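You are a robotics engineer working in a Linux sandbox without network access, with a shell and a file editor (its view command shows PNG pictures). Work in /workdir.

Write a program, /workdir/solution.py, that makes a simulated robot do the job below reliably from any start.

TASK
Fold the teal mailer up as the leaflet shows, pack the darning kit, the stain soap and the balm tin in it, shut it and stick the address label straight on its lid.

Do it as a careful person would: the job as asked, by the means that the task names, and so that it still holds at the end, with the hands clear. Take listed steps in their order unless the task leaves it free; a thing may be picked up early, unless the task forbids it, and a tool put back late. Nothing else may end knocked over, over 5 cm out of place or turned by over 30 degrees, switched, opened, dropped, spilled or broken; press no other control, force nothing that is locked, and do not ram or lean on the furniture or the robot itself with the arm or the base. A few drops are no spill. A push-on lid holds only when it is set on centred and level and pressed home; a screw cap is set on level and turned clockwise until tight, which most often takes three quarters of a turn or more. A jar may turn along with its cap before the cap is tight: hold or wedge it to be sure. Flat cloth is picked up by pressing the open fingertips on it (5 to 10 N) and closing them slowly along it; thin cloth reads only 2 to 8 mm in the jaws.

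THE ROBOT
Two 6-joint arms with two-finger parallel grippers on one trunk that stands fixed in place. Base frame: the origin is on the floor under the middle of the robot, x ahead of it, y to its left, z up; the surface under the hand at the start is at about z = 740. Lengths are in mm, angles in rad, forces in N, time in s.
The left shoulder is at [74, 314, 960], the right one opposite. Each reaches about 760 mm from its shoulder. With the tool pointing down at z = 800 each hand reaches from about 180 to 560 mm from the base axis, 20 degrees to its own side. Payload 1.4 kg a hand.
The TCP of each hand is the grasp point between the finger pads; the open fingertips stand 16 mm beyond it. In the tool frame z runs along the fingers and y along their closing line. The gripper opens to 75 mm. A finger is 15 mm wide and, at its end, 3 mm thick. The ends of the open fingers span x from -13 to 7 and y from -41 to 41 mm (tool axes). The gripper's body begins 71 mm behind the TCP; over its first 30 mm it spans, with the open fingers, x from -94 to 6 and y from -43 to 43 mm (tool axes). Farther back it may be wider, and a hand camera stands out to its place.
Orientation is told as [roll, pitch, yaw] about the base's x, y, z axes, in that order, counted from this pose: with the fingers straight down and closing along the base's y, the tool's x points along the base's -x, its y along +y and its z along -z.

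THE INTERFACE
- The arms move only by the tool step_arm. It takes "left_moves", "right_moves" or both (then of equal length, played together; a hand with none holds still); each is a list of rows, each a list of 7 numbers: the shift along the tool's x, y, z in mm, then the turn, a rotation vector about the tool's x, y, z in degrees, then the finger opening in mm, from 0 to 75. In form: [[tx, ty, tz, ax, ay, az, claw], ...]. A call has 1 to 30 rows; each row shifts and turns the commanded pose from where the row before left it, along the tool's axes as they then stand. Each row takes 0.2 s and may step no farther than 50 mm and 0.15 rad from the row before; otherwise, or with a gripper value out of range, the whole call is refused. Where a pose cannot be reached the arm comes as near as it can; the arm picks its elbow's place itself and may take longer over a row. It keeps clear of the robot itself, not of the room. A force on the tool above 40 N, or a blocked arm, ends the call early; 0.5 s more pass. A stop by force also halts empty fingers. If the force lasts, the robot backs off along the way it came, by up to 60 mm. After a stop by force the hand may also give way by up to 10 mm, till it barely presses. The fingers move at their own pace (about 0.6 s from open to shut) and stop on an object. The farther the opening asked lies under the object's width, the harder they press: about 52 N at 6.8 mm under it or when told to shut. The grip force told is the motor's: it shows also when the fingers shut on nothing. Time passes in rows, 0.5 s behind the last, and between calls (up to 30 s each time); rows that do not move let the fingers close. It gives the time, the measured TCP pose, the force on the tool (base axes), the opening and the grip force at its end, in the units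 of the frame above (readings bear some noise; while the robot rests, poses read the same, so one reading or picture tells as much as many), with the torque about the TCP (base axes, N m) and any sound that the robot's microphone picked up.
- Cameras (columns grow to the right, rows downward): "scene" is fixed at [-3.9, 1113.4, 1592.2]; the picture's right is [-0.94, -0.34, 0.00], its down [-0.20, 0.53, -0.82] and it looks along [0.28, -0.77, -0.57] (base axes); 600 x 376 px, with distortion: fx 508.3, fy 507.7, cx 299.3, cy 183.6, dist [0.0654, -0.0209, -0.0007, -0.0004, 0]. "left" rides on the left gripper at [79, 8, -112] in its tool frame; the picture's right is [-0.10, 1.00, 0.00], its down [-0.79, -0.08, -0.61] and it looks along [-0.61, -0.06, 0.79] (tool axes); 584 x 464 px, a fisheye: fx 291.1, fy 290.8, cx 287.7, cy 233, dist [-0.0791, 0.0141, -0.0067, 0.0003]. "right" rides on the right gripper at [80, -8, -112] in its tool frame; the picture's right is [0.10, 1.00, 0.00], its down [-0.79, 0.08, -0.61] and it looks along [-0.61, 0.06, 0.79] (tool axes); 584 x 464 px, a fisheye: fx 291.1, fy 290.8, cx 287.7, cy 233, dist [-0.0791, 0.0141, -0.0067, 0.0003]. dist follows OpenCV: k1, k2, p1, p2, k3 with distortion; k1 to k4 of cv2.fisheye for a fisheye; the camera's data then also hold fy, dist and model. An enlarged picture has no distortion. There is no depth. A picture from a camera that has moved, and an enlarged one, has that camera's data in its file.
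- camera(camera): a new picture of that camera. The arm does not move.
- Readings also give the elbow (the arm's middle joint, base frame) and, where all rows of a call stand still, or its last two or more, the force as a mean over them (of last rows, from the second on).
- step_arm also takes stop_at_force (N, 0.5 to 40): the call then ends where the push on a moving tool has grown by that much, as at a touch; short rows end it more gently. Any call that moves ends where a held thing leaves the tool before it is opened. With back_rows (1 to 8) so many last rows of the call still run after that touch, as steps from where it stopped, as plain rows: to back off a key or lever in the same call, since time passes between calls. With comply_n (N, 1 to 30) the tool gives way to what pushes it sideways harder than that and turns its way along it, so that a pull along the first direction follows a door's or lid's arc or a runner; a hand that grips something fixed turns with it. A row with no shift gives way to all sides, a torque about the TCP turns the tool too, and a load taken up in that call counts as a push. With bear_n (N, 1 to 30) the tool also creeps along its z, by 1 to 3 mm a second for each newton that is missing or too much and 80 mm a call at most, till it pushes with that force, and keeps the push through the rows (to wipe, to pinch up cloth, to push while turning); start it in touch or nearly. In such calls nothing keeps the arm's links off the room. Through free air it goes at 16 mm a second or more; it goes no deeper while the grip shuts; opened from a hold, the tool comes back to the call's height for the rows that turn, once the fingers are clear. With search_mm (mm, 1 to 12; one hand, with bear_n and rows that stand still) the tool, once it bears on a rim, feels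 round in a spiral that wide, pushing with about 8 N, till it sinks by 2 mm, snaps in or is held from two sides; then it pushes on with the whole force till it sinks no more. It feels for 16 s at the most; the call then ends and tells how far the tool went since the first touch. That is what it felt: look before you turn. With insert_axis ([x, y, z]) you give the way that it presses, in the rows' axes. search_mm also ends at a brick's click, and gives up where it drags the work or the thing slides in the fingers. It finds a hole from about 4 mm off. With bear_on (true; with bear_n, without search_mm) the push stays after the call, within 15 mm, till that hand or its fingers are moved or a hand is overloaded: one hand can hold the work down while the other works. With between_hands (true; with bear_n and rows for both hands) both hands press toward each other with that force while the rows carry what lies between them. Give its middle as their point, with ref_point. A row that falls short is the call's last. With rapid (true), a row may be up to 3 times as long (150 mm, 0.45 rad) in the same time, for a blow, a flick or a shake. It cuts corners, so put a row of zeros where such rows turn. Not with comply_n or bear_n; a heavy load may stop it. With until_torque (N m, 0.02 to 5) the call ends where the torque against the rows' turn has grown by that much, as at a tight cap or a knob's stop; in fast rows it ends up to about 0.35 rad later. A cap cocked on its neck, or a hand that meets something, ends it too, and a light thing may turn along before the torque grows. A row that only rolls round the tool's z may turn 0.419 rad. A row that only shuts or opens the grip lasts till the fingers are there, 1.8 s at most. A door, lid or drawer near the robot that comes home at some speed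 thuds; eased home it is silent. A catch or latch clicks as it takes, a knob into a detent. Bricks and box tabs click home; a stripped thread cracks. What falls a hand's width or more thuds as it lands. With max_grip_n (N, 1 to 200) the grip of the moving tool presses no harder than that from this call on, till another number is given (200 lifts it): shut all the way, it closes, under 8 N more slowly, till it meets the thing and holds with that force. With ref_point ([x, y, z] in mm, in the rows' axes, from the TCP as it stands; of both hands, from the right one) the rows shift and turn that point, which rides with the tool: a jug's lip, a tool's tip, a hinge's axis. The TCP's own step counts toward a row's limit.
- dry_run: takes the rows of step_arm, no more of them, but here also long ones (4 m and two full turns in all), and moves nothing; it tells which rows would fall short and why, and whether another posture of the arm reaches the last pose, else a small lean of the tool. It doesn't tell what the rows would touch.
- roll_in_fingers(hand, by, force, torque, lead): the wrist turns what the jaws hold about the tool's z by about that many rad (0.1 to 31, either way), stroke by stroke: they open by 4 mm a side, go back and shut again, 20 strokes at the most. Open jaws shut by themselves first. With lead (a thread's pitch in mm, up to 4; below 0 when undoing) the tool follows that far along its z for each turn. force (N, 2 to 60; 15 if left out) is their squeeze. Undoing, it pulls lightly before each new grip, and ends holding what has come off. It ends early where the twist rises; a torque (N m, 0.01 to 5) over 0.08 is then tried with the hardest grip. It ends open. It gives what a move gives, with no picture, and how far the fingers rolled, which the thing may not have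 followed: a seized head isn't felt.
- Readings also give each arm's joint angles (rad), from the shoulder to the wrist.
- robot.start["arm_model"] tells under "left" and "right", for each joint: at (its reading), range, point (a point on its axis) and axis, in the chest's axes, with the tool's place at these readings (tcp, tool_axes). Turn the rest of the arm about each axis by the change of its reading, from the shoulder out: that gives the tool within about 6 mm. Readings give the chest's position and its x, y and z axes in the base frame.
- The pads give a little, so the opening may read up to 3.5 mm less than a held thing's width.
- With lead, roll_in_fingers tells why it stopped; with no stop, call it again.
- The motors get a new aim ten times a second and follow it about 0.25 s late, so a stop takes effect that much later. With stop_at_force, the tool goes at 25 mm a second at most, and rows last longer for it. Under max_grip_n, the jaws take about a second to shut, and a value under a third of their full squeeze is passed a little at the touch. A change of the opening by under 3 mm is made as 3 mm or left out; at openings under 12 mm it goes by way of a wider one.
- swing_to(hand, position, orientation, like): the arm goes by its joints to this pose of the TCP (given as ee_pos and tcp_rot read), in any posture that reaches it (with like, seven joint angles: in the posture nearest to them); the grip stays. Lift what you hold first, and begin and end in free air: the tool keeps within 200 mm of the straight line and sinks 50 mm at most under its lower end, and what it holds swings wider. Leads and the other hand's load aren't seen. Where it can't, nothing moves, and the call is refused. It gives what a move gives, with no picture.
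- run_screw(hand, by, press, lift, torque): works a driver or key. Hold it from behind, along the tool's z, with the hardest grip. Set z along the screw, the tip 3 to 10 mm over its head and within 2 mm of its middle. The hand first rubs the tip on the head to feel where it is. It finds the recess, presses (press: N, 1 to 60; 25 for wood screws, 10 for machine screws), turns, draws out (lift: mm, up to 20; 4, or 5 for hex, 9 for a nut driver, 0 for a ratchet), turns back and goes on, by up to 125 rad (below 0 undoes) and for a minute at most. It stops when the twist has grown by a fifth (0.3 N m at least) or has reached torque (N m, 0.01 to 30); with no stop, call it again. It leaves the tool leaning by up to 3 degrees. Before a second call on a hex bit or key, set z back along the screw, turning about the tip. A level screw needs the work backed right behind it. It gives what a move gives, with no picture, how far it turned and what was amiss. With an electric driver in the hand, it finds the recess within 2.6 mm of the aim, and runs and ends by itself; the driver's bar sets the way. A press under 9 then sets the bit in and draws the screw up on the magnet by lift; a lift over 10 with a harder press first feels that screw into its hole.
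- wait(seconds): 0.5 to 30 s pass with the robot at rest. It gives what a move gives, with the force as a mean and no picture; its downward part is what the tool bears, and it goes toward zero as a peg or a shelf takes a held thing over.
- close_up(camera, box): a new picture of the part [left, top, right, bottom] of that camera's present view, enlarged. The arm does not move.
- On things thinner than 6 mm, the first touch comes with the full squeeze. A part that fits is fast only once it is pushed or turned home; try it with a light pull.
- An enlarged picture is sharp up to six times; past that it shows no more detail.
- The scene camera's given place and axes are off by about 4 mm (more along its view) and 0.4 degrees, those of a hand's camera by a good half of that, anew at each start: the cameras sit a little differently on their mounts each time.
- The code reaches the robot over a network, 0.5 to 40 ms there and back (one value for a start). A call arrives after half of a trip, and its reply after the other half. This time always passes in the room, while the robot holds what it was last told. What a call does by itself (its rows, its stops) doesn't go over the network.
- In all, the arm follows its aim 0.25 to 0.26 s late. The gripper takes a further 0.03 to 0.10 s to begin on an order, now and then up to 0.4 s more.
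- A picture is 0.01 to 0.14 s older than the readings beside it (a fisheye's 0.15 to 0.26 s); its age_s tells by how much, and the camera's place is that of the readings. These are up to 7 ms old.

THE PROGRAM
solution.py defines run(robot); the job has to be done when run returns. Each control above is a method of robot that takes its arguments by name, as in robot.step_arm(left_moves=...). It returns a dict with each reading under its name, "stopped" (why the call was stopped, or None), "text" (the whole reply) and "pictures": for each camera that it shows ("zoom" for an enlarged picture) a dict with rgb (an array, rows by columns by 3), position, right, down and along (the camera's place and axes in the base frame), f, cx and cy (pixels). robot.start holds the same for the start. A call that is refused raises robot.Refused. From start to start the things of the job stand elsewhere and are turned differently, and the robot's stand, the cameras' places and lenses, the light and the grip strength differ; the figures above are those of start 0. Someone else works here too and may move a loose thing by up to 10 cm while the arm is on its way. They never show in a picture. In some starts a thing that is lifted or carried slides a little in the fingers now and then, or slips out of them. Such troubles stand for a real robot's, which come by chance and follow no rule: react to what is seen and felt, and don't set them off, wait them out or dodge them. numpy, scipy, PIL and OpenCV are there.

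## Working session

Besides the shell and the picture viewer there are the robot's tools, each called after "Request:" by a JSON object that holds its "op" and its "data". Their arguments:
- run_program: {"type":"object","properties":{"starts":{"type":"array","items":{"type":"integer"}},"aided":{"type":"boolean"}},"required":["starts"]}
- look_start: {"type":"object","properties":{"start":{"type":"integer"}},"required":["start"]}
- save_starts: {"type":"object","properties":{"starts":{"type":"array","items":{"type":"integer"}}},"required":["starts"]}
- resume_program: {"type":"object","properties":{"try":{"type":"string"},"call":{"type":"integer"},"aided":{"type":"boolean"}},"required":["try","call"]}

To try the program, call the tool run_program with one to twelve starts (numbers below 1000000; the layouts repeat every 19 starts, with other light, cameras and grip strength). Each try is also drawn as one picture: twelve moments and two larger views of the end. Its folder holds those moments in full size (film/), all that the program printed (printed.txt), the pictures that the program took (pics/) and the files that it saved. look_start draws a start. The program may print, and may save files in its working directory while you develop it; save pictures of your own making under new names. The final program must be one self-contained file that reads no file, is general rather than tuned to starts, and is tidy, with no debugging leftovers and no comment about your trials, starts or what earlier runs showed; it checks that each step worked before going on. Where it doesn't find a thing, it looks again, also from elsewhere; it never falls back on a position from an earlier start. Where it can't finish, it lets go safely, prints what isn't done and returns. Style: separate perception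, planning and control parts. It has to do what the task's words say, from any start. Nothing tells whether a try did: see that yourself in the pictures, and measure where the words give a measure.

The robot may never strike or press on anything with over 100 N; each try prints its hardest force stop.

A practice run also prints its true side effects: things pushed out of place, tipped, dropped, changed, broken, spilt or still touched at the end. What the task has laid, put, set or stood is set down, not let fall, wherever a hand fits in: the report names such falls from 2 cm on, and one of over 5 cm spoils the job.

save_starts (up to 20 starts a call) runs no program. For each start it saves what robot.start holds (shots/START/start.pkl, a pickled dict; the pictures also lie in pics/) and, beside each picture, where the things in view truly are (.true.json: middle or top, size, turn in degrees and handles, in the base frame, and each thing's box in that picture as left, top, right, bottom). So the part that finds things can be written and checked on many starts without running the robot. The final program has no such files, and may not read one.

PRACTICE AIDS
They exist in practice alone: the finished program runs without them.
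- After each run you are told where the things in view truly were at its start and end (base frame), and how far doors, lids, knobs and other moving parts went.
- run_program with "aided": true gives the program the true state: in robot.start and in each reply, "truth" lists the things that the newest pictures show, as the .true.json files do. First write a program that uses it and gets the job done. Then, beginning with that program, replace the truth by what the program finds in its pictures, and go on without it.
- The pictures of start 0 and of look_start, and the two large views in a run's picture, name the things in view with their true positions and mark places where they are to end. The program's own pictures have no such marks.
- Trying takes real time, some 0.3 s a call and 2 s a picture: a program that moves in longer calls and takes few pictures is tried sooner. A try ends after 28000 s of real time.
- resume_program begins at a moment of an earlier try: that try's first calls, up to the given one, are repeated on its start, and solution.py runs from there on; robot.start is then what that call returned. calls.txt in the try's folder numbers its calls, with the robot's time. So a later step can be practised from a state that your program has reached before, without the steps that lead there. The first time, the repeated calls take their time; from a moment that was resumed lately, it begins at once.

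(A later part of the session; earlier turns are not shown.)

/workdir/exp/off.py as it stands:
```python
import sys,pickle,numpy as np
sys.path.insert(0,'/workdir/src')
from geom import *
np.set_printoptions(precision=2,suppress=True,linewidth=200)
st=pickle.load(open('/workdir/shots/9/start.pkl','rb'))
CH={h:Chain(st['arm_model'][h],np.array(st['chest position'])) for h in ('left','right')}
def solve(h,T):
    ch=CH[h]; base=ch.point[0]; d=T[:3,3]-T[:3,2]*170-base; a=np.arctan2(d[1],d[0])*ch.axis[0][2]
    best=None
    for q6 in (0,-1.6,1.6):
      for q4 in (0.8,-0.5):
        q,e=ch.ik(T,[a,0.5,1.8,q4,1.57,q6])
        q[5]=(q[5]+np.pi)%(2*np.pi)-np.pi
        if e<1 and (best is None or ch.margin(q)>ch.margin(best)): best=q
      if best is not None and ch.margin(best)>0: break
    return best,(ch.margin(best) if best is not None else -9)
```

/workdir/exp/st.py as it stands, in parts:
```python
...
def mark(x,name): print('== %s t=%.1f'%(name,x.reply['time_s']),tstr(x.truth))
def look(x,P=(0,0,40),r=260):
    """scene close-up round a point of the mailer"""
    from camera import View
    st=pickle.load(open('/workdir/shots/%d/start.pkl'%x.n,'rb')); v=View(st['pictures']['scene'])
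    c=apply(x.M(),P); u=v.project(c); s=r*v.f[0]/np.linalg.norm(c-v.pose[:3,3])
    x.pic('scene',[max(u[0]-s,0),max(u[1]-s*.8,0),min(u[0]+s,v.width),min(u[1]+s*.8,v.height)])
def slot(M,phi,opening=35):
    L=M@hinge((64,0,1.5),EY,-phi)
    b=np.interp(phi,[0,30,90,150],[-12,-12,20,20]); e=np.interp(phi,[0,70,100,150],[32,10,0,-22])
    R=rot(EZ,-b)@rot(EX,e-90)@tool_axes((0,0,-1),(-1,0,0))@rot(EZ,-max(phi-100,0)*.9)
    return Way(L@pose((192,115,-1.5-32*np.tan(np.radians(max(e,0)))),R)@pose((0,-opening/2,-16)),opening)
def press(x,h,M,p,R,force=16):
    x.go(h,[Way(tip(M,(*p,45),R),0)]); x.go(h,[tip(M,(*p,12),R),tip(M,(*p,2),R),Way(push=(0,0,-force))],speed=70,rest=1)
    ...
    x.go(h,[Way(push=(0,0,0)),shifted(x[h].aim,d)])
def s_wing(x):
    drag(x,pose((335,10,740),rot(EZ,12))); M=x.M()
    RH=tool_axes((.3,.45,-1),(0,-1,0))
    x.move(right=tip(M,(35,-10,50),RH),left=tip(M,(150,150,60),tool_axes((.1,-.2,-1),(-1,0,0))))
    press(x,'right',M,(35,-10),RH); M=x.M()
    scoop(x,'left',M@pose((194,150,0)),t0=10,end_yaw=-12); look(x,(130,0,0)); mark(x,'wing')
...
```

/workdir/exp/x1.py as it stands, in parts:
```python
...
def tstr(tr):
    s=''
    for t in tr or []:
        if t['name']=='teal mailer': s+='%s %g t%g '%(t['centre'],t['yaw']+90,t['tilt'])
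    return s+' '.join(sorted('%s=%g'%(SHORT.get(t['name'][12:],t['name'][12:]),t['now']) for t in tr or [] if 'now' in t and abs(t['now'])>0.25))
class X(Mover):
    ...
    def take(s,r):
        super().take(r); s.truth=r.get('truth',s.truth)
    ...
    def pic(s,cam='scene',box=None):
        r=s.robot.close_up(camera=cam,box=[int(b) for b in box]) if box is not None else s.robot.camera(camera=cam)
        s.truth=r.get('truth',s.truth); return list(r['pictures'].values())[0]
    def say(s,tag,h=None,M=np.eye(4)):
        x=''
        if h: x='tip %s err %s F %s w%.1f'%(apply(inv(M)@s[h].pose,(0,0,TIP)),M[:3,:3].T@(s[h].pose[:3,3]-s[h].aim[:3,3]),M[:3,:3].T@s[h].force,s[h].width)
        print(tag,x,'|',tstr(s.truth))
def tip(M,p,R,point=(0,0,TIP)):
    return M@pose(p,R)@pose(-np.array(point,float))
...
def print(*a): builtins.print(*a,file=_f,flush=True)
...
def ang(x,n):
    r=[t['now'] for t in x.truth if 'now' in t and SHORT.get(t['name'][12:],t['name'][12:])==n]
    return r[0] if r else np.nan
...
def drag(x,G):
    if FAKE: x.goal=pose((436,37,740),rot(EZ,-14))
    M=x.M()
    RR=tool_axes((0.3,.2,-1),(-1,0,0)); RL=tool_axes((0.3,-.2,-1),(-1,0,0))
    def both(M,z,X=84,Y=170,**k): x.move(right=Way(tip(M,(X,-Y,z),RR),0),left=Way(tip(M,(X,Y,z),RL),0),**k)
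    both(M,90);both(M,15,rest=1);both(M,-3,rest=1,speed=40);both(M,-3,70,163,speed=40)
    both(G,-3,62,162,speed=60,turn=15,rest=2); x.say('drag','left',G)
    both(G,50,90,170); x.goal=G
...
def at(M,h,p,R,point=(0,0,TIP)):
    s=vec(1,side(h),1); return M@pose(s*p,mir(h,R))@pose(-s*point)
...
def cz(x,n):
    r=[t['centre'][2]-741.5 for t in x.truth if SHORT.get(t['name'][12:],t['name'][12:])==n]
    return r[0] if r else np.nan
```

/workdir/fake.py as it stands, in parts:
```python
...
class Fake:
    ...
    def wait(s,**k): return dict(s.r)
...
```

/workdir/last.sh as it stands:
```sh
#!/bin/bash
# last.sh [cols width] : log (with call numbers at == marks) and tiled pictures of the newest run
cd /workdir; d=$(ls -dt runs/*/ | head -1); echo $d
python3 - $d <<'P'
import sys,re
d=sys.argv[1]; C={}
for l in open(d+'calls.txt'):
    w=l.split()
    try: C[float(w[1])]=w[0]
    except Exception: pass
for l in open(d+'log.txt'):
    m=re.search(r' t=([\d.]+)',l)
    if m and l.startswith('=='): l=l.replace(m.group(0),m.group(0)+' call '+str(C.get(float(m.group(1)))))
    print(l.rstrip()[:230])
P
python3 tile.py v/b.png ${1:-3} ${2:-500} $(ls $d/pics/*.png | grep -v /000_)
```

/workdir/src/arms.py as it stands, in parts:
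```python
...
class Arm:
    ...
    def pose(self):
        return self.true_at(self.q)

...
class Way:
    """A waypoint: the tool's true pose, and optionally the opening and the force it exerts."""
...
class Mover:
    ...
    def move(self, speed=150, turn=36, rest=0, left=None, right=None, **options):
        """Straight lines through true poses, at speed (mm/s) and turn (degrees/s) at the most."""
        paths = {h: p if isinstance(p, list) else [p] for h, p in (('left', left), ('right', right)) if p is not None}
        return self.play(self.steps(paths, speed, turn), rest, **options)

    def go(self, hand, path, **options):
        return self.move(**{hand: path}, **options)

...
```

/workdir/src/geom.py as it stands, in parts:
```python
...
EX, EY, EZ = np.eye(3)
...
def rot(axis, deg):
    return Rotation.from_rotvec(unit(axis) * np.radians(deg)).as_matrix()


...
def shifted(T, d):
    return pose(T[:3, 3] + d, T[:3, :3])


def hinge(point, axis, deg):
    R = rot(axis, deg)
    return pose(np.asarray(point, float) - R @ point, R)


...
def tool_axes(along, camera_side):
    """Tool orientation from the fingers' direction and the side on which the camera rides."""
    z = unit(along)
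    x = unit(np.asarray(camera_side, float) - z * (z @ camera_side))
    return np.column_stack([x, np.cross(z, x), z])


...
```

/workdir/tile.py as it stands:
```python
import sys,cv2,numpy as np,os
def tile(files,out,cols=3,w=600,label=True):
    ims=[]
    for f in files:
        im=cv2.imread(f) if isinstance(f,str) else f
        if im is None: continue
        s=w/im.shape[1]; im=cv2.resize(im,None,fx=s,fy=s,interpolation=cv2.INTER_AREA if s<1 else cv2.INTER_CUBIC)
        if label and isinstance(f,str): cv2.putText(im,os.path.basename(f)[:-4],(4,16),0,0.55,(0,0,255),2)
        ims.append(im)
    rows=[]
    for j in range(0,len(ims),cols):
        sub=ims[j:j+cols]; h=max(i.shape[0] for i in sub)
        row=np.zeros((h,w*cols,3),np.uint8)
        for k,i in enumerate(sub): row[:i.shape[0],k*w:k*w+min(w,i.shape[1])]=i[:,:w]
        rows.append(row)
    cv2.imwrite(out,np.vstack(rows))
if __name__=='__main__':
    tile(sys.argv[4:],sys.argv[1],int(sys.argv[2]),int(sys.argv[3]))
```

Request:
{"op": "run_program", "data": {"starts": [9], "aided": true}}

```text
start 9: the program ran to its end; ended at 36 s after 22 calls; force stops 0; side effects: care parcel is still touched; picture: runs/022_start9/film.png
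truly, at the start (base frame, mm): teal mailer middle [436.0, 37.0, 741.0], turned -104.0 degrees; darning kit middle [434.0, 381.0, 748.0], turned -53.0 degrees; teal mailer inside top [440.0, 36.0, 743.0], turned -104.0 degrees; stain soap middle [655.0, 276.0, 748.0], turned -172.0 degrees; balm tin middle [629.0, 367.0, 748.0], turned 85.0 degrees; address label middle [432.0, -355.0, 815.0], turned -90.0 degrees; teal mailer left front ear middle [373.0, 185.0, 741.0], turned to -0.0 degrees (shut 90.0, open 0.0); label feeder middle [470.0, -354.0, 777.0], turned -90.0 degrees; teal mailer left wall top middle [478.0, 207.0, 741.0], turned to 0.0 degrees (shut 90.0, open 0.0); teal mailer left inner wall middle [486.0, 243.0, 741.0], turned to 0.0 degrees (shut 90.0, open 0.0); teal mailer left outer wall middle [469.0, 171.0, 741.0], turned to 0.0 degrees (shut 90.0, open 0.0); teal mailer front wall middle [341.0, 60.0, 741.0], turned to 0.0 degrees (shut 90.0, open 0.0); teal mailer right inner wall middle [385.0, -168.0, 741.0], turned to 0.0 degrees (shut 90.0, open 0.0); teal mailer left back ear middle [560.0, 139.0, 741.0], turned to 0.0 degrees (shut 90.0, open 0.0); teal mailer right wall top middle [394.0, -133.0, 741.0], turned to 0.0 degrees (shut 90.0, open 0.0); teal mailer right front ear middle [311.0, -65.0, 741.0], turned to -0.0 degrees (shut 90.0, open 0.0)
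truly, at the end (base frame, mm): teal mailer middle [333.0, 8.0, 741.0], turned -78.0 degrees; darning kit middle [434.0, 381.0, 748.0], turned -53.0 degrees; teal mailer inside top [337.0, 8.0, 743.0], turned -78.0 degrees; stain soap middle [655.0, 276.0, 748.0], turned -172.0 degrees; balm tin middle [629.0, 367.0, 748.0], turned 85.0 degrees; address label middle [432.0, -355.0, 815.0], turned -90.0 degrees; teal mailer back wall middle [429.0, 28.0, 741.0], turned to 0.0 degrees (shut 90.0, open 0.0); teal mailer right outer wall middle [361.0, -127.0, 742.0], turned to 0.0 degrees (shut 90.0, open 0.0); teal mailer front wall middle [237.0, -12.0, 741.0], turned to -0.0 degrees (shut 90.0, open 0.0); teal mailer right back ear middle [454.0, -99.0, 742.0], turned to 0.0 degrees (shut 90.0, open 0.0); teal mailer left outer wall middle [305.0, 142.0, 742.0], turned to 0.0 degrees (shut 90.0, open 0.0); teal mailer left back ear middle [402.0, 153.0, 742.0], turned to 0.0 degrees (shut 90.0, open 0.0); teal mailer left wall top middle [298.0, 179.0, 742.0], turned to 0.1 degrees (shut 90.0, open 0.0); teal mailer left inner wall middle [290.0, 215.0, 742.0], turned to 0.0 degrees (shut 90.0, open 0.0); teal mailer right wall top middle [369.0, -164.0, 742.0], turned to 0.0 degrees (shut 90.0, open 0.0); teal mailer lid middle [524.0, 47.0, 741.0], turned to 0.0 degrees (shut 90.0, open 0.0)
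truly, parts that move: teal mailer left front ear turns from 90 (shut) to 0 (open) degrees: -0 at the start, -0 to -0 on the way, -0 at the end; teal mailer left wall top turns from 90 (shut) to 0 (open) degrees: 0 at the start, 0 to 0.1 on the way, 0.1 at the end; teal mailer left inner wall turns from 90 (shut) to 0 (open) degrees: 0 at the start, 0 to 0 on the way, 0 at the end; teal mailer left outer wall turns from 90 (shut) to 0 (open) degrees: 0 at the start, 0 to 0 on the way, 0 at the end; teal mailer front wall turns from 90 (shut) to 0 (open) degrees: 0 at the start, 0 to 0 on the way, -0 at the end; teal mailer right inner wall turns from 90 (shut) to 0 (open) degrees: 0 at the start, 0 to 0 on the way, 0 at the end; teal mailer left back ear turns from 90 (shut) to 0 (open) degrees: 0 at the start, 0 to 0 on the way, 0 at the end; teal mailer right wall top turns from 90 (shut) to 0 (open) degrees: 0 at the start, 0 to 0 on the way, 0 at the end
```

```bash
cd /workdir && ./last.sh 2 600
```

```text
runs/022_start9/
drag tip [ 76.8 157.5   3. ] err [14.1 -4.2  5.7] F [ 2.9 -1.1  1.3] w0.0 | [339.0, 8.0, 742.0] 12 t0
== wing t=28.7 call 18 [333.0, 8.0, 741.0] 12 t0 lw=0.5
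back 35 tip [169.3 107.9  74.1] err [ 0.2 -0.9 -2.2] F [ 1.4 -0.6 -0.9] w35.0 | [333.0, 8.0, 741.0] 12 t0
back 65 tip [113.  111.5 118.4] err [ 1.9 -0.  -2. ] F [ 1.4 -0.3 -1.5] w35.0 | [333.0, 8.0, 741.0] 12 t0
back 95 tip [ 40.4 114.9 126.7] err [ 1.1  0.4 -1. ] F [ 1.2 -0.2 -1.3] w35.0 | [333.0, 8.0, 741.0] 12 t0
== back90 t=35.5 call 22 [333.0, 8.0, 741.0] 12 t0
```

View /workdir/v/b.png

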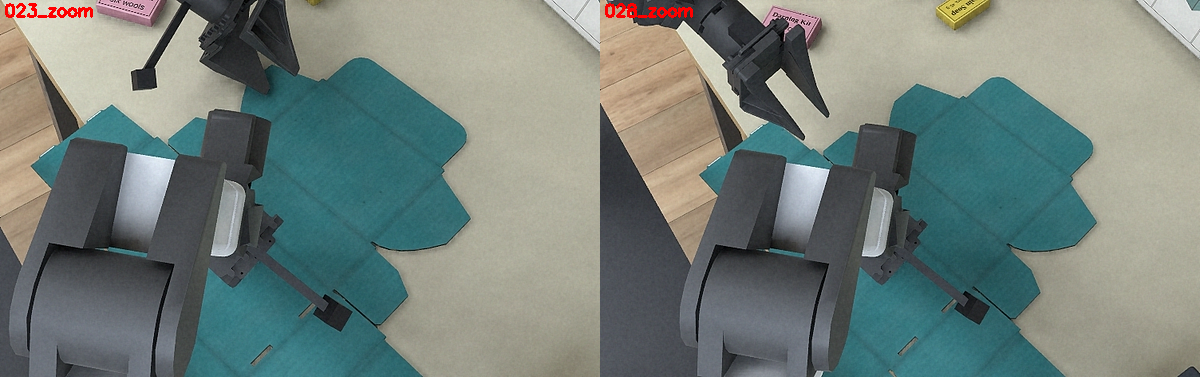

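```bash
cd /workdir && cat >> exp/st.py <<'E'
def scoop2(x,M,say,depth=16,t0=12,lift=19,rdepth=14):
    """left wing, right hand blocks the right wing"""
    E=M@pose((197,150,0)); R0=tool_axes((0,0,-1),(-1,0,0)); P=(-6,37.5,16)
    def w(Y,z,t,tw=0,yaw=10): return at(E,'left',(6,Y,z),rot(EZ,-yaw)@rot(EX,-t)@rot(EY,-tw)@R0,P)
    def b(Y,z): return tip(M,(203,-150-Y,z),rot(EX,5)@rot(EY,-22)@R0,(7,3,16))
    x.move(left=Way(w(18,35,t0),75),right=Way(b(18,35),0),rest=1); x.move(left=w(13,8,t0),right=b(13,8))
    x.move(left=w(13,-5,t0),right=b(13,-5),speed=50)
    x.move(left=w(-depth,-3,t0),right=b(-rdepth,-3),speed=50); say('in')
    x.go('left',w(-depth,lift,t0),speed=50); say('lift')
    x.go('left',w(-depth,lift,t0,32),speed=50); say('twist')
    x.go('left',w(-depth,lift,56,32),speed=50); say('tilt')
    x.go('left',w(-32,lift-7,58,10,-12),speed=50); say('slide')
    x.go('right',[b(13,5),b(13,40)])
E
cat > solution.py <<'E'
import sys; sys.path.insert(0,'/workdir/exp')
from st import *
def run(robot):
    x=X(robot); drag(x,pose((335,10,740),rot(EZ,12)))
    for k in (dict(),dict(t0=10),dict(t0=20),dict(t0=7),dict(depth=10,rdepth=8),dict(depth=22,rdepth=20),dict(lift=30),dict(t0=16,lift=14)):
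        x.pic('scene',[290,170,400,260]) if not k else None
        M=x.M(); o=[]
        scoop2(x,M,lambda t:o.append('%s %g/%g'%(t,cz(x,'lw'),ang(x,'lw'))),**k)
        print(k,*o,tstr(x.truth))
        x.go('left',[shifted(x['left'].aim,(-20,50,10)),shifted(x['left'].aim,(-20,50,50))])
E
python3 fake.py
```

```text
ok 87 calls 114 s
```

Request:
{"op": "run_program", "data": {"starts": [9], "aided": true}}

```text
start 9: the program ran to its end; ended at 116 s after 87 calls; force stops 0; side effects: none; picture: runs/023_start9/film.png
truly, at the start (base frame, mm): teal mailer middle [436.0, 37.0, 741.0], turned -104.0 degrees; darning kit middle [434.0, 381.0, 748.0], turned -53.0 degrees; teal mailer inside top [440.0, 36.0, 743.0], turned -104.0 degrees; stain soap middle [655.0, 276.0, 748.0], turned -172.0 degrees; balm tin middle [629.0, 367.0, 748.0], turned 85.0 degrees; address label middle [432.0, -355.0, 815.0], turned -90.0 degrees; teal mailer left front ear middle [373.0, 185.0, 741.0], turned to -0.0 degrees (shut 90.0, open 0.0); label feeder middle [470.0, -354.0, 777.0], turned -90.0 degrees; teal mailer left wall top middle [478.0, 207.0, 741.0], turned to 0.0 degrees (shut 90.0, open 0.0); teal mailer left inner wall middle [486.0, 243.0, 741.0], turned to 0.0 degrees (shut 90.0, open 0.0); teal mailer left outer wall middle [469.0, 171.0, 741.0], turned to 0.0 degrees (shut 90.0, open 0.0); teal mailer front wall middle [341.0, 60.0, 741.0], turned to 0.0 degrees (shut 90.0, open 0.0); teal mailer right inner wall middle [385.0, -168.0, 741.0], turned to 0.0 degrees (shut 90.0, open 0.0); teal mailer left back ear middle [560.0, 139.0, 741.0], turned to 0.0 degrees (shut 90.0, open 0.0); teal mailer right wall top middle [394.0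, -133.0, 741.0], turned to 0.0 degrees (shut 90.0, open 0.0); teal mailer right front ear middle [311.0, -65.0, 741.0], turned to -0.0 degrees (shut 90.0, open 0.0)
truly, at the end (base frame, mm): teal mailer middle [300.0, 17.0, 741.0], turned -59.0 degrees; darning kit middle [434.0, 381.0, 748.0], turned -53.0 degrees; teal mailer inside top [303.0, 19.0, 743.0], turned -59.0 degrees; stain soap middle [655.0, 276.0, 748.0], turned -172.0 degrees; balm tin middle [629.0, 367.0, 748.0], turned 85.0 degrees; address label middle [432.0, -355.0, 815.0], turned -90.0 degrees; teal mailer right lid wing middle [528.0, 17.0, 743.0], turned to 0.3 degrees (shut 90.0, open 0.0); teal mailer left lid wing middle [407.0, 218.0, 742.0], turned to 1.0 degrees (shut 90.0, open 0.0); teal mailer right back ear middle [449.0, -44.0, 743.0], turned to 1.0 degrees (shut 90.0, open 0.0); teal mailer left back ear middle [317.0, 177.0, 742.0], turned to 0.5 degrees (shut 90.0, open 0.0); teal mailer lid middle [467.0, 117.0, 742.0], turned to -0.0 degrees (shut 90.0, open 0.0); teal mailer tuck flap middle [546.0, 165.0, 742.0], turned to 0.7 degrees (shut 90.0, open 0.0); teal mailer right wall top middle [389.0, -133.0, 743.0], turned to 1.1 degrees (shut 90.0, open 0.0); teal mailer right inner wall middle [408.0, -164.0, 745.0], turned to 0.9 degrees (shut 90.0, open 0.0); teal mailer back wall middle [384.0, 68.0, 742.0], turned to -0.6 degrees (shut 90.0, open 0.0); teal mailer right outer wall middle [370.0, -101.0, 743.0], turned to 0.6 degrees (shut 90.0, open 0.0)
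truly, parts that move: teal mailer left front ear turns from 90 (shut) to 0 (open) degrees: -0 at the start, -0 to -0 on the way, -0 at the end; teal mailer left wall top turns from 90 (shut) to 0 (open) degrees: 0 at the start, -0.8 to 0.3 on the way, -0.8 at the end; teal mailer left inner wall turns from 90 (shut) to 0 (open) degrees: 0 at the start, 0 to 0.3 on the way, -0 at the end; teal mailer left outer wall turns from 90 (shut) to 0 (open) degrees: 0 at the start, -1.1 to 0.6 on the way, -1.1 at the end; teal mailer front wall turns from 90 (shut) to 0 (open) degrees: 0 at the start, 0 to 0 on the way, 0 at the end; teal mailer right inner wall turns from 90 (shut) to 0 (open) degrees: 0 at the start, 0 to 0.9 on the way, 0.9 at the end; teal mailer left back ear turns from 90 (shut) to 0 (open) degrees: 0 at the start, 0 to 0.5 on the way, 0.5 at the end; teal mailer right wall top turns from 90 (shut) to 0 (open) degrees: 0 at the start, 0 to 1.2 on the way, 1.1 at the end
```

```bash
cd /workdir && ./last.sh 2 600
```

```text
runs/023_start9/
drag tip [ 77.3 158.1   2.6] err [14.5 -3.6  5.3] F [2.  0.4 2.3] w0.0 | [339.0, 9.0, 742.0] 11 t0
{} in -0.5/-0 lift 7.5/2.2 twist 9.5/2.3 tilt 13.5/2.9 slide 20.5/3.4 [332.0, 5.0, 748.0] 13 t4 lw=3.3 rbe=1.3 ro=2.2 rt=0.9
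{'t0': 10} in 0.5/1 lift 11.5/1.8 twist 10.5/1.9 tilt 13.5/2.5 slide 18.5/3.1 [324.0, 4.0, 748.0] 15 t4 lt=-0.3 lw=3.1 rbe=1.3 rt=0.9 rw=0.3
{'t0': 20} in 0.5/0.8 lift 10.5/1.9 twist 9.5/2 tilt 12.5/2.7 slide 20.5/3.4 [318.0, 6.0, 749.0] 19 t4 lbe=0.3 lw=3.2 rbe=1.2 ro=1.6 rt=0.9 rw=0.6
{'t0': 7} in 0.5/1 lift 11.5/1.9 twist 11.5/1.9 tilt 12.5/2.4 slide 18.5/3.2 [314.0, 1.0, 749.0] 21 t3 lw=3.1 rbe=1.2 ro=1.7 rt=0.9 rw=0.3
{'depth': 10, 'rdepth': 8} in 0.5/1 lift 11.5/1.6 twist 11.5/1.9 tilt 14.5/2.2 slide 18.5/3 [311.0, -4.0, 750.0] 24 t3 B=-0.3 lw=3 rbe=1.1 rt=0.9 rw=0.3
{'depth': 22, 'rdepth': 20} in 0.5/0.9 lift 9.5/2 twist 7.5/2.1 tilt 7.5/2.5 slide 21.5/3.3 [306.0, -7.0, 751.0] 27 t4 B=-0.3 lw=3.1 rbe=1.1 ri=0.7 ro=1.8 rt=0.9 rw=0.5
{'lift': 30} in 0.5/1 lift 21.5/2.3 twist 19.5/2.5 tilt 18.5/2.8 slide 29.5/3.6 [303.0, -6.0, 754.0] 28 t5 B=-0.3 lo=-0.3 lw=3.6 rbe=1 ro=1.6 rt=1.2 rw=0.4
{'t0': 16, 'lift': 14} in 0.5/0.9 lift 6.5/1.8 twist 5.5/1.9 tilt 10.5/2.9 slide 16.5/3 [300.0, 4.0, 750.0] 30 t3 B=-0.3 lbe=0.4 lo=-1.1 lw=2.9 rbe=1 ro=1.7 rt=1.1 rw=0.3 tuck flap=0.7
```

```bash
cd /workdir
python3 - <<'E'
import re
s=open('/workdir/exp/st.py').read()
a=s.index('def slot('); b=s.index('def press(')
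s=s[:a]+'''def slot(M,phi,opening=35,h=0):
    L=M@hinge((64,0,1.5),EY,-phi)
    b=np.interp(phi,[0,30,90,150],[-12,-12,15,15]); e=np.interp(phi,[0,70,100,120,170],[32,10,0,0,-20])
    R=rot(EZ,-b)@rot(EX,e-90)@tool_axes((0,0,-1),(-1,0,0))
    return Way(L@pose((197,115,-1.5-32*np.tan(np.radians(max(e,0)))+h),R)@pose((0,-opening/2,-16)),opening)
'''+s[b:]
a=s.index('def s_wing('); b=s.index('def scoop2(')
s=s[:a]+s[b:]
open('/workdir/exp/st.py','w').write(s)
E
cat > t.py <<'E'
import sys; sys.path.insert(0,'exp')
from off import *
M=pose((330,5,740),rot(EZ,13))
for b in (-20,0,20,40):
  for phi,e in ((90,0),(120,0),(140,-8),(160,-18)):
    L=M@hinge((64,0,1.5),EY,-phi); o=[]
    for cam in (-1,1):
        R=rot(EZ,-b)@rot(EX,e-90)@tool_axes((0,0,-1),(cam,0,0))
        q,m=solve('left',L@pose((197,115,0),R)@pose((0,0,-16))); o+=[q,round(m,2)]
    print(b,phi,*o)
E
python3 t.py
```

```text
-20 90 [-0.05  0.75  2.23  0.61 -0.39 -2.05] -0.42 [ 0.06  1.12  2.02  0.66 -0.45  0.86] -0.48
-20 120 [-0.    0.7   2.56  0.03 -0.3  -2.27] -0.34 [ 0.07  1.07  2.18  0.27 -0.32  0.63] -0.36
-20 140 [ 0.02  0.89  2.81 -1.34 -0.16 -1.7 ] -0.19 [ 0.07  1.02  2.41 -0.78 -0.13  1.15] -0.16
-20 160 [0.08 0.78 2.54 0.42 0.22 2.87] -0.82 [ 0.1   0.94  2.17  0.54  0.21 -0.19] 0.17
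0 90 [-0.04  0.65  2.68 -1.76  0.19 -0.  ] -0.22 [-0.04  1.14  1.91  1.66 -0.19  0.  ] -0.23
0 120 [ 0.06  0.8   2.4   1.51 -0.29  2.62] -0.56 [ 0.    1.14  2.09  1.48 -0.23 -0.52] -0.26
0 140 [ 0.13  1.02  3.06 -2.12  0.28 -1.24] -0.58 [ 0.02  1.02  2.72 -1.57  0.19  1.68] -0.03
0 160 [ 0.26  1.12  3.09 -1.94  0.47 -1.85] -0.41 [ 0.07  0.83  2.74 -0.97  0.35  0.94] 0.31
20 90 [ 0.06  0.14  2.5  -0.15  0.45 -0.86] 0.41 [-0.05  0.47  2.53 -0.3   0.39  2.05] 0.01
20 120 [ 0.26  0.04  3.08 -1.08  0.73 -0.91] -0.02 [ 0.02  0.67  2.92 -1.38  0.52  2.01] 0.05
20 140 [ 0.45  0.76  3.23 -2.    0.91 -1.15] -0.46 [ 0.07  0.87  2.98 -1.63  0.57  1.7 ] -0.09
20 160 [ 0.72  1.56  3.17 -2.72  1.21 -1.38] -1.18 [ 0.15  1.06  3.   -1.84  0.71  1.4 ] -0.3
40 90 [ 0.21  0.08  2.28  0.32  0.8  -0.95] 0.77 [0.02 0.23 2.42 0.21 0.73 1.94] 0.12
40 120 [ 0.57 -0.34  2.93 -0.39  1.26 -0.87] 0.12 [ 0.17  0.09  3.01 -0.78  0.95  2.  ] 0.04
40 140 [ 0.88 -0.07  3.16 -0.97  1.59 -0.95] -0.11 [ 0.31  0.64  3.18 -1.63  1.1   1.87] -0.13
40 160 [ 1.2   0.87  3.17 -1.91  1.94 -1.04] -0.37 [ 0.49  1.43  3.15 -2.47  1.33  1.73] -0.94
```

```bash
cd /workdir && python3 - <<'E'
s=open('/workdir/exp/st.py').read()
a=s.index('def slot('); b=s.index('def press(')
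s=s[:a]+'''def slot(M,phi,opening=35,h=0):
    L=M@hinge((64,0,1.5),EY,-phi)
    b=np.interp(phi,[0,30,90,130],[-12,-12,30,40]); e=np.interp(phi,[0,70,100,130],[32,10,0,-15])
    R=rot(EZ,-b)@rot(EX,e-90)@tool_axes((0,0,-1),(-1,0,0))@rot(EZ,-max(phi-100,0)*.9)
    return Way(L@pose((197,115,-1.5-32*np.tan(np.radians(max(e,0)))+h),R)@pose((0,-opening/2,-16)),opening)
'''+s[b:]+'''
def s_wing(x,G=pose((350,10,740),rot(EZ,12))):
    drag(x,G); x.pic('scene',[290,170,400,260]); M=x.M()
    scoop2(x,M,lambda t:None); look(x,(130,0,0)); M=x.M()
    press(x,'right',M,(20,-50),tool_axes((.45,.45,-1),(0,-1,0))); mark(x,'wing')
def s_back(x):
    M=x.M()
    for a in ([8,20,35],[50,65],[80,95],[110,125]):
        x.go('left',[slot(M,p) for p in a],rest=2); x.say('back %d'%a[-1],'left',M)
    look(x,(60,0,100)); mark(x,'back125')
    for hold in (0,5,10,30,60):
        x.go('left',[slot(M,p) for p in (80,95,110,125)][3 if hold==0 else 0:],rest=2); a=ang(x,'B')
        for k in range(0,hold,30): x.take(x.robot.wait(seconds=min(hold,30)))
        a2=ang(x,'B'); l=ang(x,'L')
        x.go('left',[slot(M,p,60) for p in (110,95,80,65,55)],rest=2); print(hold,a,a2,l,'->',tstr(x.truth))
'''
open('/workdir/exp/st.py','w').write(s)
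E
cat > solution.py <<'E'
import sys; sys.path.insert(0,'/workdir/exp')
from st import *
def run(robot):
    x=X(robot); s_wing(x); s_back(x)
E
python3 fake.py
```

```text
ok 34 calls 67 s
```

Request:
{"op": "run_program", "data": {"starts": [9], "aided": true}}

```text
start 9: the program ran to its end; ended at 176 s after 39 calls; force stops 0; side effects: care parcel is still touched; picture: runs/024_start9/film.png
truly, at the start (base frame, mm): teal mailer middle [436.0, 37.0, 741.0], turned -104.0 degrees; darning kit middle [434.0, 381.0, 748.0], turned -53.0 degrees; teal mailer inside top [440.0, 36.0, 743.0], turned -104.0 degrees; stain soap middle [655.0, 276.0, 748.0], turned -172.0 degrees; balm tin middle [629.0, 367.0, 748.0], turned 85.0 degrees; address label middle [432.0, -355.0, 815.0], turned -90.0 degrees; teal mailer left front ear middle [373.0, 185.0, 741.0], turned to -0.0 degrees (shut 90.0, open 0.0); label feeder middle [470.0, -354.0, 777.0], turned -90.0 degrees; teal mailer left wall top middle [478.0, 207.0, 741.0], turned to 0.0 degrees (shut 90.0, open 0.0); teal mailer left inner wall middle [486.0, 243.0, 741.0], turned to 0.0 degrees (shut 90.0, open 0.0); teal mailer left outer wall middle [469.0, 171.0, 741.0], turned to 0.0 degrees (shut 90.0, open 0.0); teal mailer front wall middle [341.0, 60.0, 741.0], turned to 0.0 degrees (shut 90.0, open 0.0); teal mailer right inner wall middle [385.0, -168.0, 741.0], turned to 0.0 degrees (shut 90.0, open 0.0); teal mailer left back ear middle [560.0, 139.0, 741.0], turned to 0.0 degrees (shut 90.0, open 0.0); teal mailer right wall top middle [394.0, -133.0, 741.0], turned to 0.0 degrees (shut 90.0, open 0.0); teal mailer right front ear middle [311.0, -65.0, 741.0],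 turned to -0.0 degrees (shut 90.0, open 0.0)
truly, at the end (base frame, mm): teal mailer middle [346.0, -1.0, 741.0], turned -78.0 degrees; darning kit middle [434.0, 381.0, 748.0], turned -53.0 degrees; teal mailer inside top [350.0, 0.0, 743.0], turned -78.0 degrees; stain soap middle [655.0, 276.0, 748.0], turned -172.0 degrees; balm tin middle [629.0, 367.0, 748.0], turned 85.0 degrees; address label middle [432.0, -355.0, 815.0], turned -90.0 degrees; teal mailer left lid wing middle [489.0, 147.0, 818.0], turned to 29.7 degrees (shut 90.0, open 0.0); teal mailer right outer wall middle [376.0, -135.0, 742.0], turned to 0.5 degrees (shut 90.0, open 0.0); teal mailer back wall middle [437.0, 19.0, 759.0], turned to 29.9 degrees (shut 90.0, open 0.0); teal mailer left back ear middle [408.0, 145.0, 758.0], turned to 0.1 degrees (shut 90.0, open 0.0); teal mailer right back ear middle [464.0, -107.0, 758.0], turned to 1.3 degrees (shut 90.0, open 0.0); teal mailer right wall top middle [384.0, -172.0, 742.0], turned to 0.8 degrees (shut 90.0, open 0.0); teal mailer front wall middle [251.0, -22.0, 741.0], turned to -0.0 degrees (shut 90.0, open 0.0); teal mailer right front ear middle [279.0, -148.0, 742.0], turned to 1.3 degrees (shut 90.0, open 0.0); teal mailer lid middle [519.0, 37.0, 806.0], turned to -0.5 degrees (shut 90.0, open 0.0); teal mailer right inner wall middle [392.0, -208.0, 743.0], turned to 0.6 degrees (shut 90.0, open 0.0)
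truly, parts that move: teal mailer left front ear turns from 90 (shut) to 0 (open) degrees: -0 at the start, -0 to -0 on the way, -0 at the end; teal mailer left wall top turns from 90 (shut) to 0 (open) degrees: 0 at the start, 0 to 0.1 on the way, 0.1 at the end; teal mailer left inner wall turns from 90 (shut) to 0 (open) degrees: 0 at the start, 0 to 0 on the way, -0 at the end; teal mailer left outer wall turns from 90 (shut) to 0 (open) degrees: 0 at the start, -0.1 to 0 on the way, 0 at the end; teal mailer front wall turns from 90 (shut) to 0 (open) degrees: 0 at the start, 0 to 0 on the way, -0 at the end; teal mailer right inner wall turns from 90 (shut) to 0 (open) degrees: 0 at the start, 0 to 0.6 on the way, 0.6 at the end; teal mailer left back ear turns from 90 (shut) to 0 (open) degrees: 0 at the start, 0 to 0.1 on the way, 0.1 at the end; teal mailer right wall top turns from 90 (shut) to 0 (open) degrees: 0 at the start, 0 to 0.8 on the way, 0.8 at the end
```

```bash
cd /workdir && ./last.sh 3 500
```

```text
runs/024_start9/
drag tip [ 74.7 158.5   2.7] err [12.  -3.3  5.5] F [ 2.6 -1.   1.1] w0.0 | [352.0, 8.0, 742.0] 12 t0
== wing t=28.7 call 19 [345.0, -1.0, 741.0] 13 t0 B=5.7 L=2 lw=9.3 rbe=1.3 rfe=1.3 ro=0.6 rt=0.8
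back 35 tip [175.5 111.1  68.9] err [ 2.   2.1 -9.8] F [ 2.6 -0.9 -3.4] w35.5 | [346.0, -1.0, 741.0] 12 t0 B=17.5 L=9.1 lw=17.5 rbe=1.3 rfe=1.3 ri=0.6 ro=0.5 rt=0.8
back 65 tip [117.  119.1 114.8] err [ 3.4  7.3 -9.3] F [ 3.   0.3 -3.5] w35.5 | [346.0, -1.0, 741.0] 12 t0 B=46.3 L=8.6 lw=27 rbe=1.3 rfe=1.3 ri=0.6 ro=0.5 rt=0.8
back 95 tip [ 48.1 121.8 128.4] err [ 8.5  6.9 -3.7] F [ 3.7  1.4 -1.7] w35.5 | [346.0, -1.0, 741.0] 12 t0 B=75.2 L=7.2 lw=40.6 rbe=1.3 rfe=1.3 ro=0.5 rt=0.8
back 125 tip [-23.3 114.8 111.3] err [3.4 1.3 2. ] F [ 2.1 -0.2 -0.4] w35.4 | [346.0, -1.0, 741.0] 12 t0 B=29.9 rbe=1.3 rfe=1.3 ro=0.5 rt=0.8
== back125 t=37.2 call 24 [346.0, -1.0, 741.0] 12 t0 B=29.9 rbe=1.3 rfe=1.3 ro=0.5 rt=0.8
0 29.9 29.9 nan -> [346.0, -1.0, 741.0] 12 t0 B=29.9 L=-0.5 lw=29.8 rbe=1.3 rfe=1.3 ri=0.6 ro=0.5 rt=0.8
5 29.9 29.9 nan -> [346.0, -1.0, 741.0] 12 t0 B=29.9 L=-0.5 lw=29.8 rbe=1.3 rfe=1.3 ri=0.6 ro=0.5 rt=0.8
10 29.9 29.9 nan -> [346.0, -1.0, 741.0] 12 t0 B=29.9 L=-0.5 lw=29.8 rbe=1.3 rfe=1.3 ri=0.6 ro=0.5 rt=0.8
30 29.9 29.9 nan -> [346.0, -1.0, 741.0] 12 t0 B=29.9 L=-0.5 lw=29.8 rbe=1.3 rfe=1.3 ri=0.6 ro=0.5 rt=0.8
60 29.9 29.9 nan -> [346.0, -1.0, 741.0] 12 t0 B=29.9 L=-0.5 lw=29.7 rbe=1.3 rfe=1.3 ri=0.6 ro=0.5 rt=0.8
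```

View /workdir/v/b.png

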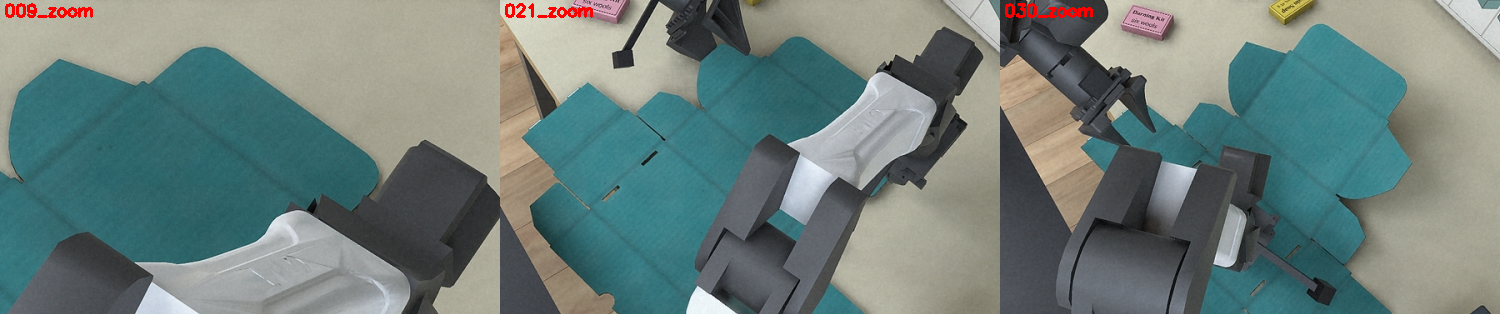

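```bash
cd /workdir && python3 - <<'E'
s=open('/workdir/exp/st.py').read()
s=s.replace("pose((197,115,-1.5-32*np.tan(np.radians(max(e,0)))+h),R)","pose((190,np.interp(phi,[10,20],[115,76]),-1.5-np.interp(phi,[10,20],[32,14])*np.tan(np.radians(max(e,0)))+h),R)")
s=s.replace("press(x,'right',M,(20,-50),tool_axes((.45,.45,-1),(0,-1,0)))","press(x,'right',M,(-12,-60),tool_axes((.8,.4,-1),(0,-1,0)),18)")
s=s.replace("([8,20,35],[50,65],[80,95],[110,125])","([10,20,35],[50,65],[80,95],[110,125,140])").replace("(80,95,110,125)][3 if","(80,95,110,125,140)][4 if").replace("(110,95,80,65,55)","(125,110,95,80,65,55)")
open('/workdir/exp/st.py','w').write(s)
E
python3 fake.py; grep -n "" runs/024_start9/calls.txt | sed -n 15,20p
```

```text
ok 34 calls 71 s
15:15 21.8 s step_arm
16:16 22.9 s step_arm
17:17 22.9 s close_up
18:18 26.4 s step_arm
19:19 28.7 s step_arm
20:20 31.2 s step_arm
```

```bash
cd /workdir && python3 - <<'E'
s=open('/workdir/exp/st.py').read()
s=s.replace("""; look(x,(130,0,0)); M=x.M()
    press(""","""; mark(x,'scooped')
def s_press(x):
    x.pic('scene',[200,150,400,330]); M=x.M()
    press(""")
open('/workdir/exp/st.py','w').write(s)
E
cat > solution.py <<'E'
import sys; sys.path.insert(0,'/workdir/exp')
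from st import *
def run(robot):
    x=X(robot)
    if FAKE: s_wing(x)
    s_press(x); s_back(x)
E
python3 fake.py
```

```text
ok 34 calls 71 s
```

Request:
{"op": "resume_program", "data": {"try": "024_start9", "call": 16, "aided": true}}

```text
start 9: the program ran to its end; ended at 180 s after 23 calls; force stops 0; side effects: care parcel is still touched; care parcel left dust is still touched; picture: runs/025_start9/film.png
truly, at the start (base frame, mm): teal mailer middle [436.0, 37.0, 741.0], turned -104.0 degrees; darning kit middle [434.0, 381.0, 748.0], turned -53.0 degrees; teal mailer inside top [440.0, 36.0, 743.0], turned -104.0 degrees; stain soap middle [655.0, 276.0, 748.0], turned -172.0 degrees; balm tin middle [629.0, 367.0, 748.0], turned 85.0 degrees; address label middle [432.0, -355.0, 815.0], turned -90.0 degrees; teal mailer left front ear middle [373.0, 185.0, 741.0], turned to -0.0 degrees (shut 90.0, open 0.0); label feeder middle [470.0, -354.0, 777.0], turned -90.0 degrees; teal mailer left wall top middle [478.0, 207.0, 741.0], turned to 0.0 degrees (shut 90.0, open 0.0); teal mailer left inner wall middle [486.0, 243.0, 741.0], turned to 0.0 degrees (shut 90.0, open 0.0); teal mailer left outer wall middle [469.0, 171.0, 741.0], turned to 0.0 degrees (shut 90.0, open 0.0); teal mailer front wall middle [341.0, 60.0, 741.0], turned to 0.0 degrees (shut 90.0, open 0.0); teal mailer right inner wall middle [385.0, -168.0, 741.0], turned to 0.0 degrees (shut 90.0, open 0.0); teal mailer left back ear middle [560.0, 139.0, 741.0], turned to 0.0 degrees (shut 90.0, open 0.0); teal mailer right wall top middle [394.0, -133.0, 741.0], turned to 0.0 degrees (shut 90.0, open 0.0); teal mailer right front ear middle [311.0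, -65.0, 741.0], turned to -0.0 degrees (shut 90.0, open 0.0)
truly, at the end (base frame, mm): teal mailer middle [344.0, -11.0, 741.0], turned -73.0 degrees; darning kit middle [434.0, 381.0, 748.0], turned -53.0 degrees; teal mailer inside top [348.0, -9.0, 743.0], turned -73.0 degrees; stain soap middle [655.0, 276.0, 748.0], turned -172.0 degrees; balm tin middle [629.0, 367.0, 748.0], turned 85.0 degrees; address label middle [432.0, -355.0, 815.0], turned -90.0 degrees; teal mailer left lid wing middle [437.0, 142.0, 853.0], turned to 6.8 degrees (shut 90.0, open 0.0); teal mailer right outer wall middle [385.0, -142.0, 742.0], turned to 0.1 degrees (shut 90.0, open 0.0); teal mailer lid middle [474.0, 30.0, 850.0], turned to 0.3 degrees (shut 90.0, open 0.0); teal mailer front wall middle [251.0, -40.0, 742.0], turned to 0.0 degrees (shut 90.0, open 0.0); teal mailer right front ear middle [290.0, -162.0, 742.0], turned to 1.1 degrees (shut 90.0, open 0.0); teal mailer left back ear middle [384.0, 137.0, 769.0], turned to 0.1 degrees (shut 90.0, open 0.0); teal mailer right wall top middle [397.0, -177.0, 742.0], turned to 0.8 degrees (shut 90.0, open 0.0); teal mailer tuck flap middle [523.0, 46.0, 927.0], turned to -1.4 degrees (shut 90.0, open 0.0); teal mailer back wall middle [423.0, 14.0, 770.0], turned to 56.3 degrees (shut 90.0, open 0.0); teal mailer right back ear middle [461.0, -109.0, 769.0], turned to 1.1 degrees (shut 90.0, open 0.0)
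truly, parts that move: teal mailer left front ear turns from 90 (shut) to 0 (open) degrees: -0 at the start, -0 to -0 on the way, -0 at the end; teal mailer left wall top turns from 90 (shut) to 0 (open) degrees: 0 at the start, 0 to 0.1 on the way, 0.1 at the end; teal mailer left inner wall turns from 90 (shut) to 0 (open) degrees: 0 at the start, 0 to 0 on the way, -0 at the end; teal mailer left outer wall turns from 90 (shut) to 0 (open) degrees: 0 at the start, -0.1 to 0 on the way, -0.1 at the end; teal mailer front wall turns from 90 (shut) to 0 (open) degrees: 0 at the start, 0 to 0 on the way, 0 at the end; teal mailer right inner wall turns from 90 (shut) to 0 (open) degrees: 0 at the start, 0 to 0.6 on the way, 0.6 at the end; teal mailer left back ear turns from 90 (shut) to 0 (open) degrees: 0 at the start, 0 to 0.1 on the way, 0.1 at the end; teal mailer right wall top turns from 90 (shut) to 0 (open) degrees: 0 at the start, 0 to 0.8 on the way, 0.8 at the end
```

```bash
cd /workdir && ./last.sh 3 500
```

```text
runs/025_start9/
== wing t=28.8 call 19 [346.0, 0.0, 741.0] 13 t0 B=5.8 L=2.1 lw=9.4 rbe=1.3 rfe=1.3 ro=0.7 rt=0.8
back 35 tip [172.2  79.8  66.5] err [  7.9   9.5 -13.7] F [ 2.7  1.5 -3.9] w35.6 | [349.0, -2.0, 741.0] 11 t0 B=20.2 L=7.9 lw=22.7 rbe=1.3 rfe=1.3 ri=0.6 ro=0.5 rt=0.8
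back 65 tip [115.3  80.4 112.6] err [ 7.9  7.6 -6.7] F [ 3.1  1.  -2.9] w35.5 | [351.0, -2.0, 741.0] 10 t0 B=56.8 L=7.9 lw=16.7 rbe=1.3 rfe=1.3 ro=0.5 rt=0.8
back 95 tip [ 49.3  78.2 125.8] err [9.7 2.6 0.2] F [ 3.2  0.6 -0.4] w35.5 | [351.0, -2.0, 741.0] 10 t0 B=88.9 L=7.7 lw=9.1 rbe=1.3 rfe=1.3 ro=0.5 rt=0.8
back 140 tip [-17.9  64.5 109.8] err [27.6 -7.4 27.4] F [2.7 6.8 7.5] w34.7 | [346.0, -7.0, 741.0] 14 t0 B=120 L=1.6 lw=9.1 rbe=1.2 rfe=1.2 rt=0.8 tuck flap=-3.1
== back125 t=37.6 call 23 [346.0, -7.0, 741.0] 14 t0 B=120 L=1.6 lw=9.1 rbe=1.2 rfe=1.2 rt=0.8 tuck flap=-3.1
0 120.0 120.0 1.6 -> [346.0, -7.0, 741.0] 14 t0 B=57.8 L=0.9 lw=9 rbe=1.2 rfe=1.2 rt=0.8 tuck flap=-1.2
5 120.0 120.0 1.4 -> [344.0, -10.0, 741.0] 17 t0 B=56.4 L=0.5 lw=9 rbe=1.2 rfe=1.2 ro=0.3 rt=0.8 tuck flap=-0.8
10 121.7 121.7 -0.8 -> [343.0, -10.0, 741.0] 17 t0 B=56.5 L=0.4 lw=7.3 rbe=1.1 rfe=1.1 rt=0.8 tuck flap=-1.4
30 121.1 121.1 -0.1 -> [344.0, -11.0, 741.0] 17 t0 B=58.2 L=0.3 lw=6.5 rbe=1.1 rfe=1.1 rt=0.8 tuck flap=-1.4
60 121.9 122.2 -1.4 -> [344.0, -11.0, 741.0] 17 t0 B=56.3 L=0.3 lw=6.8 rbe=1.1 rfe=1.1 rt=0.8 tuck flap=-1.4
```

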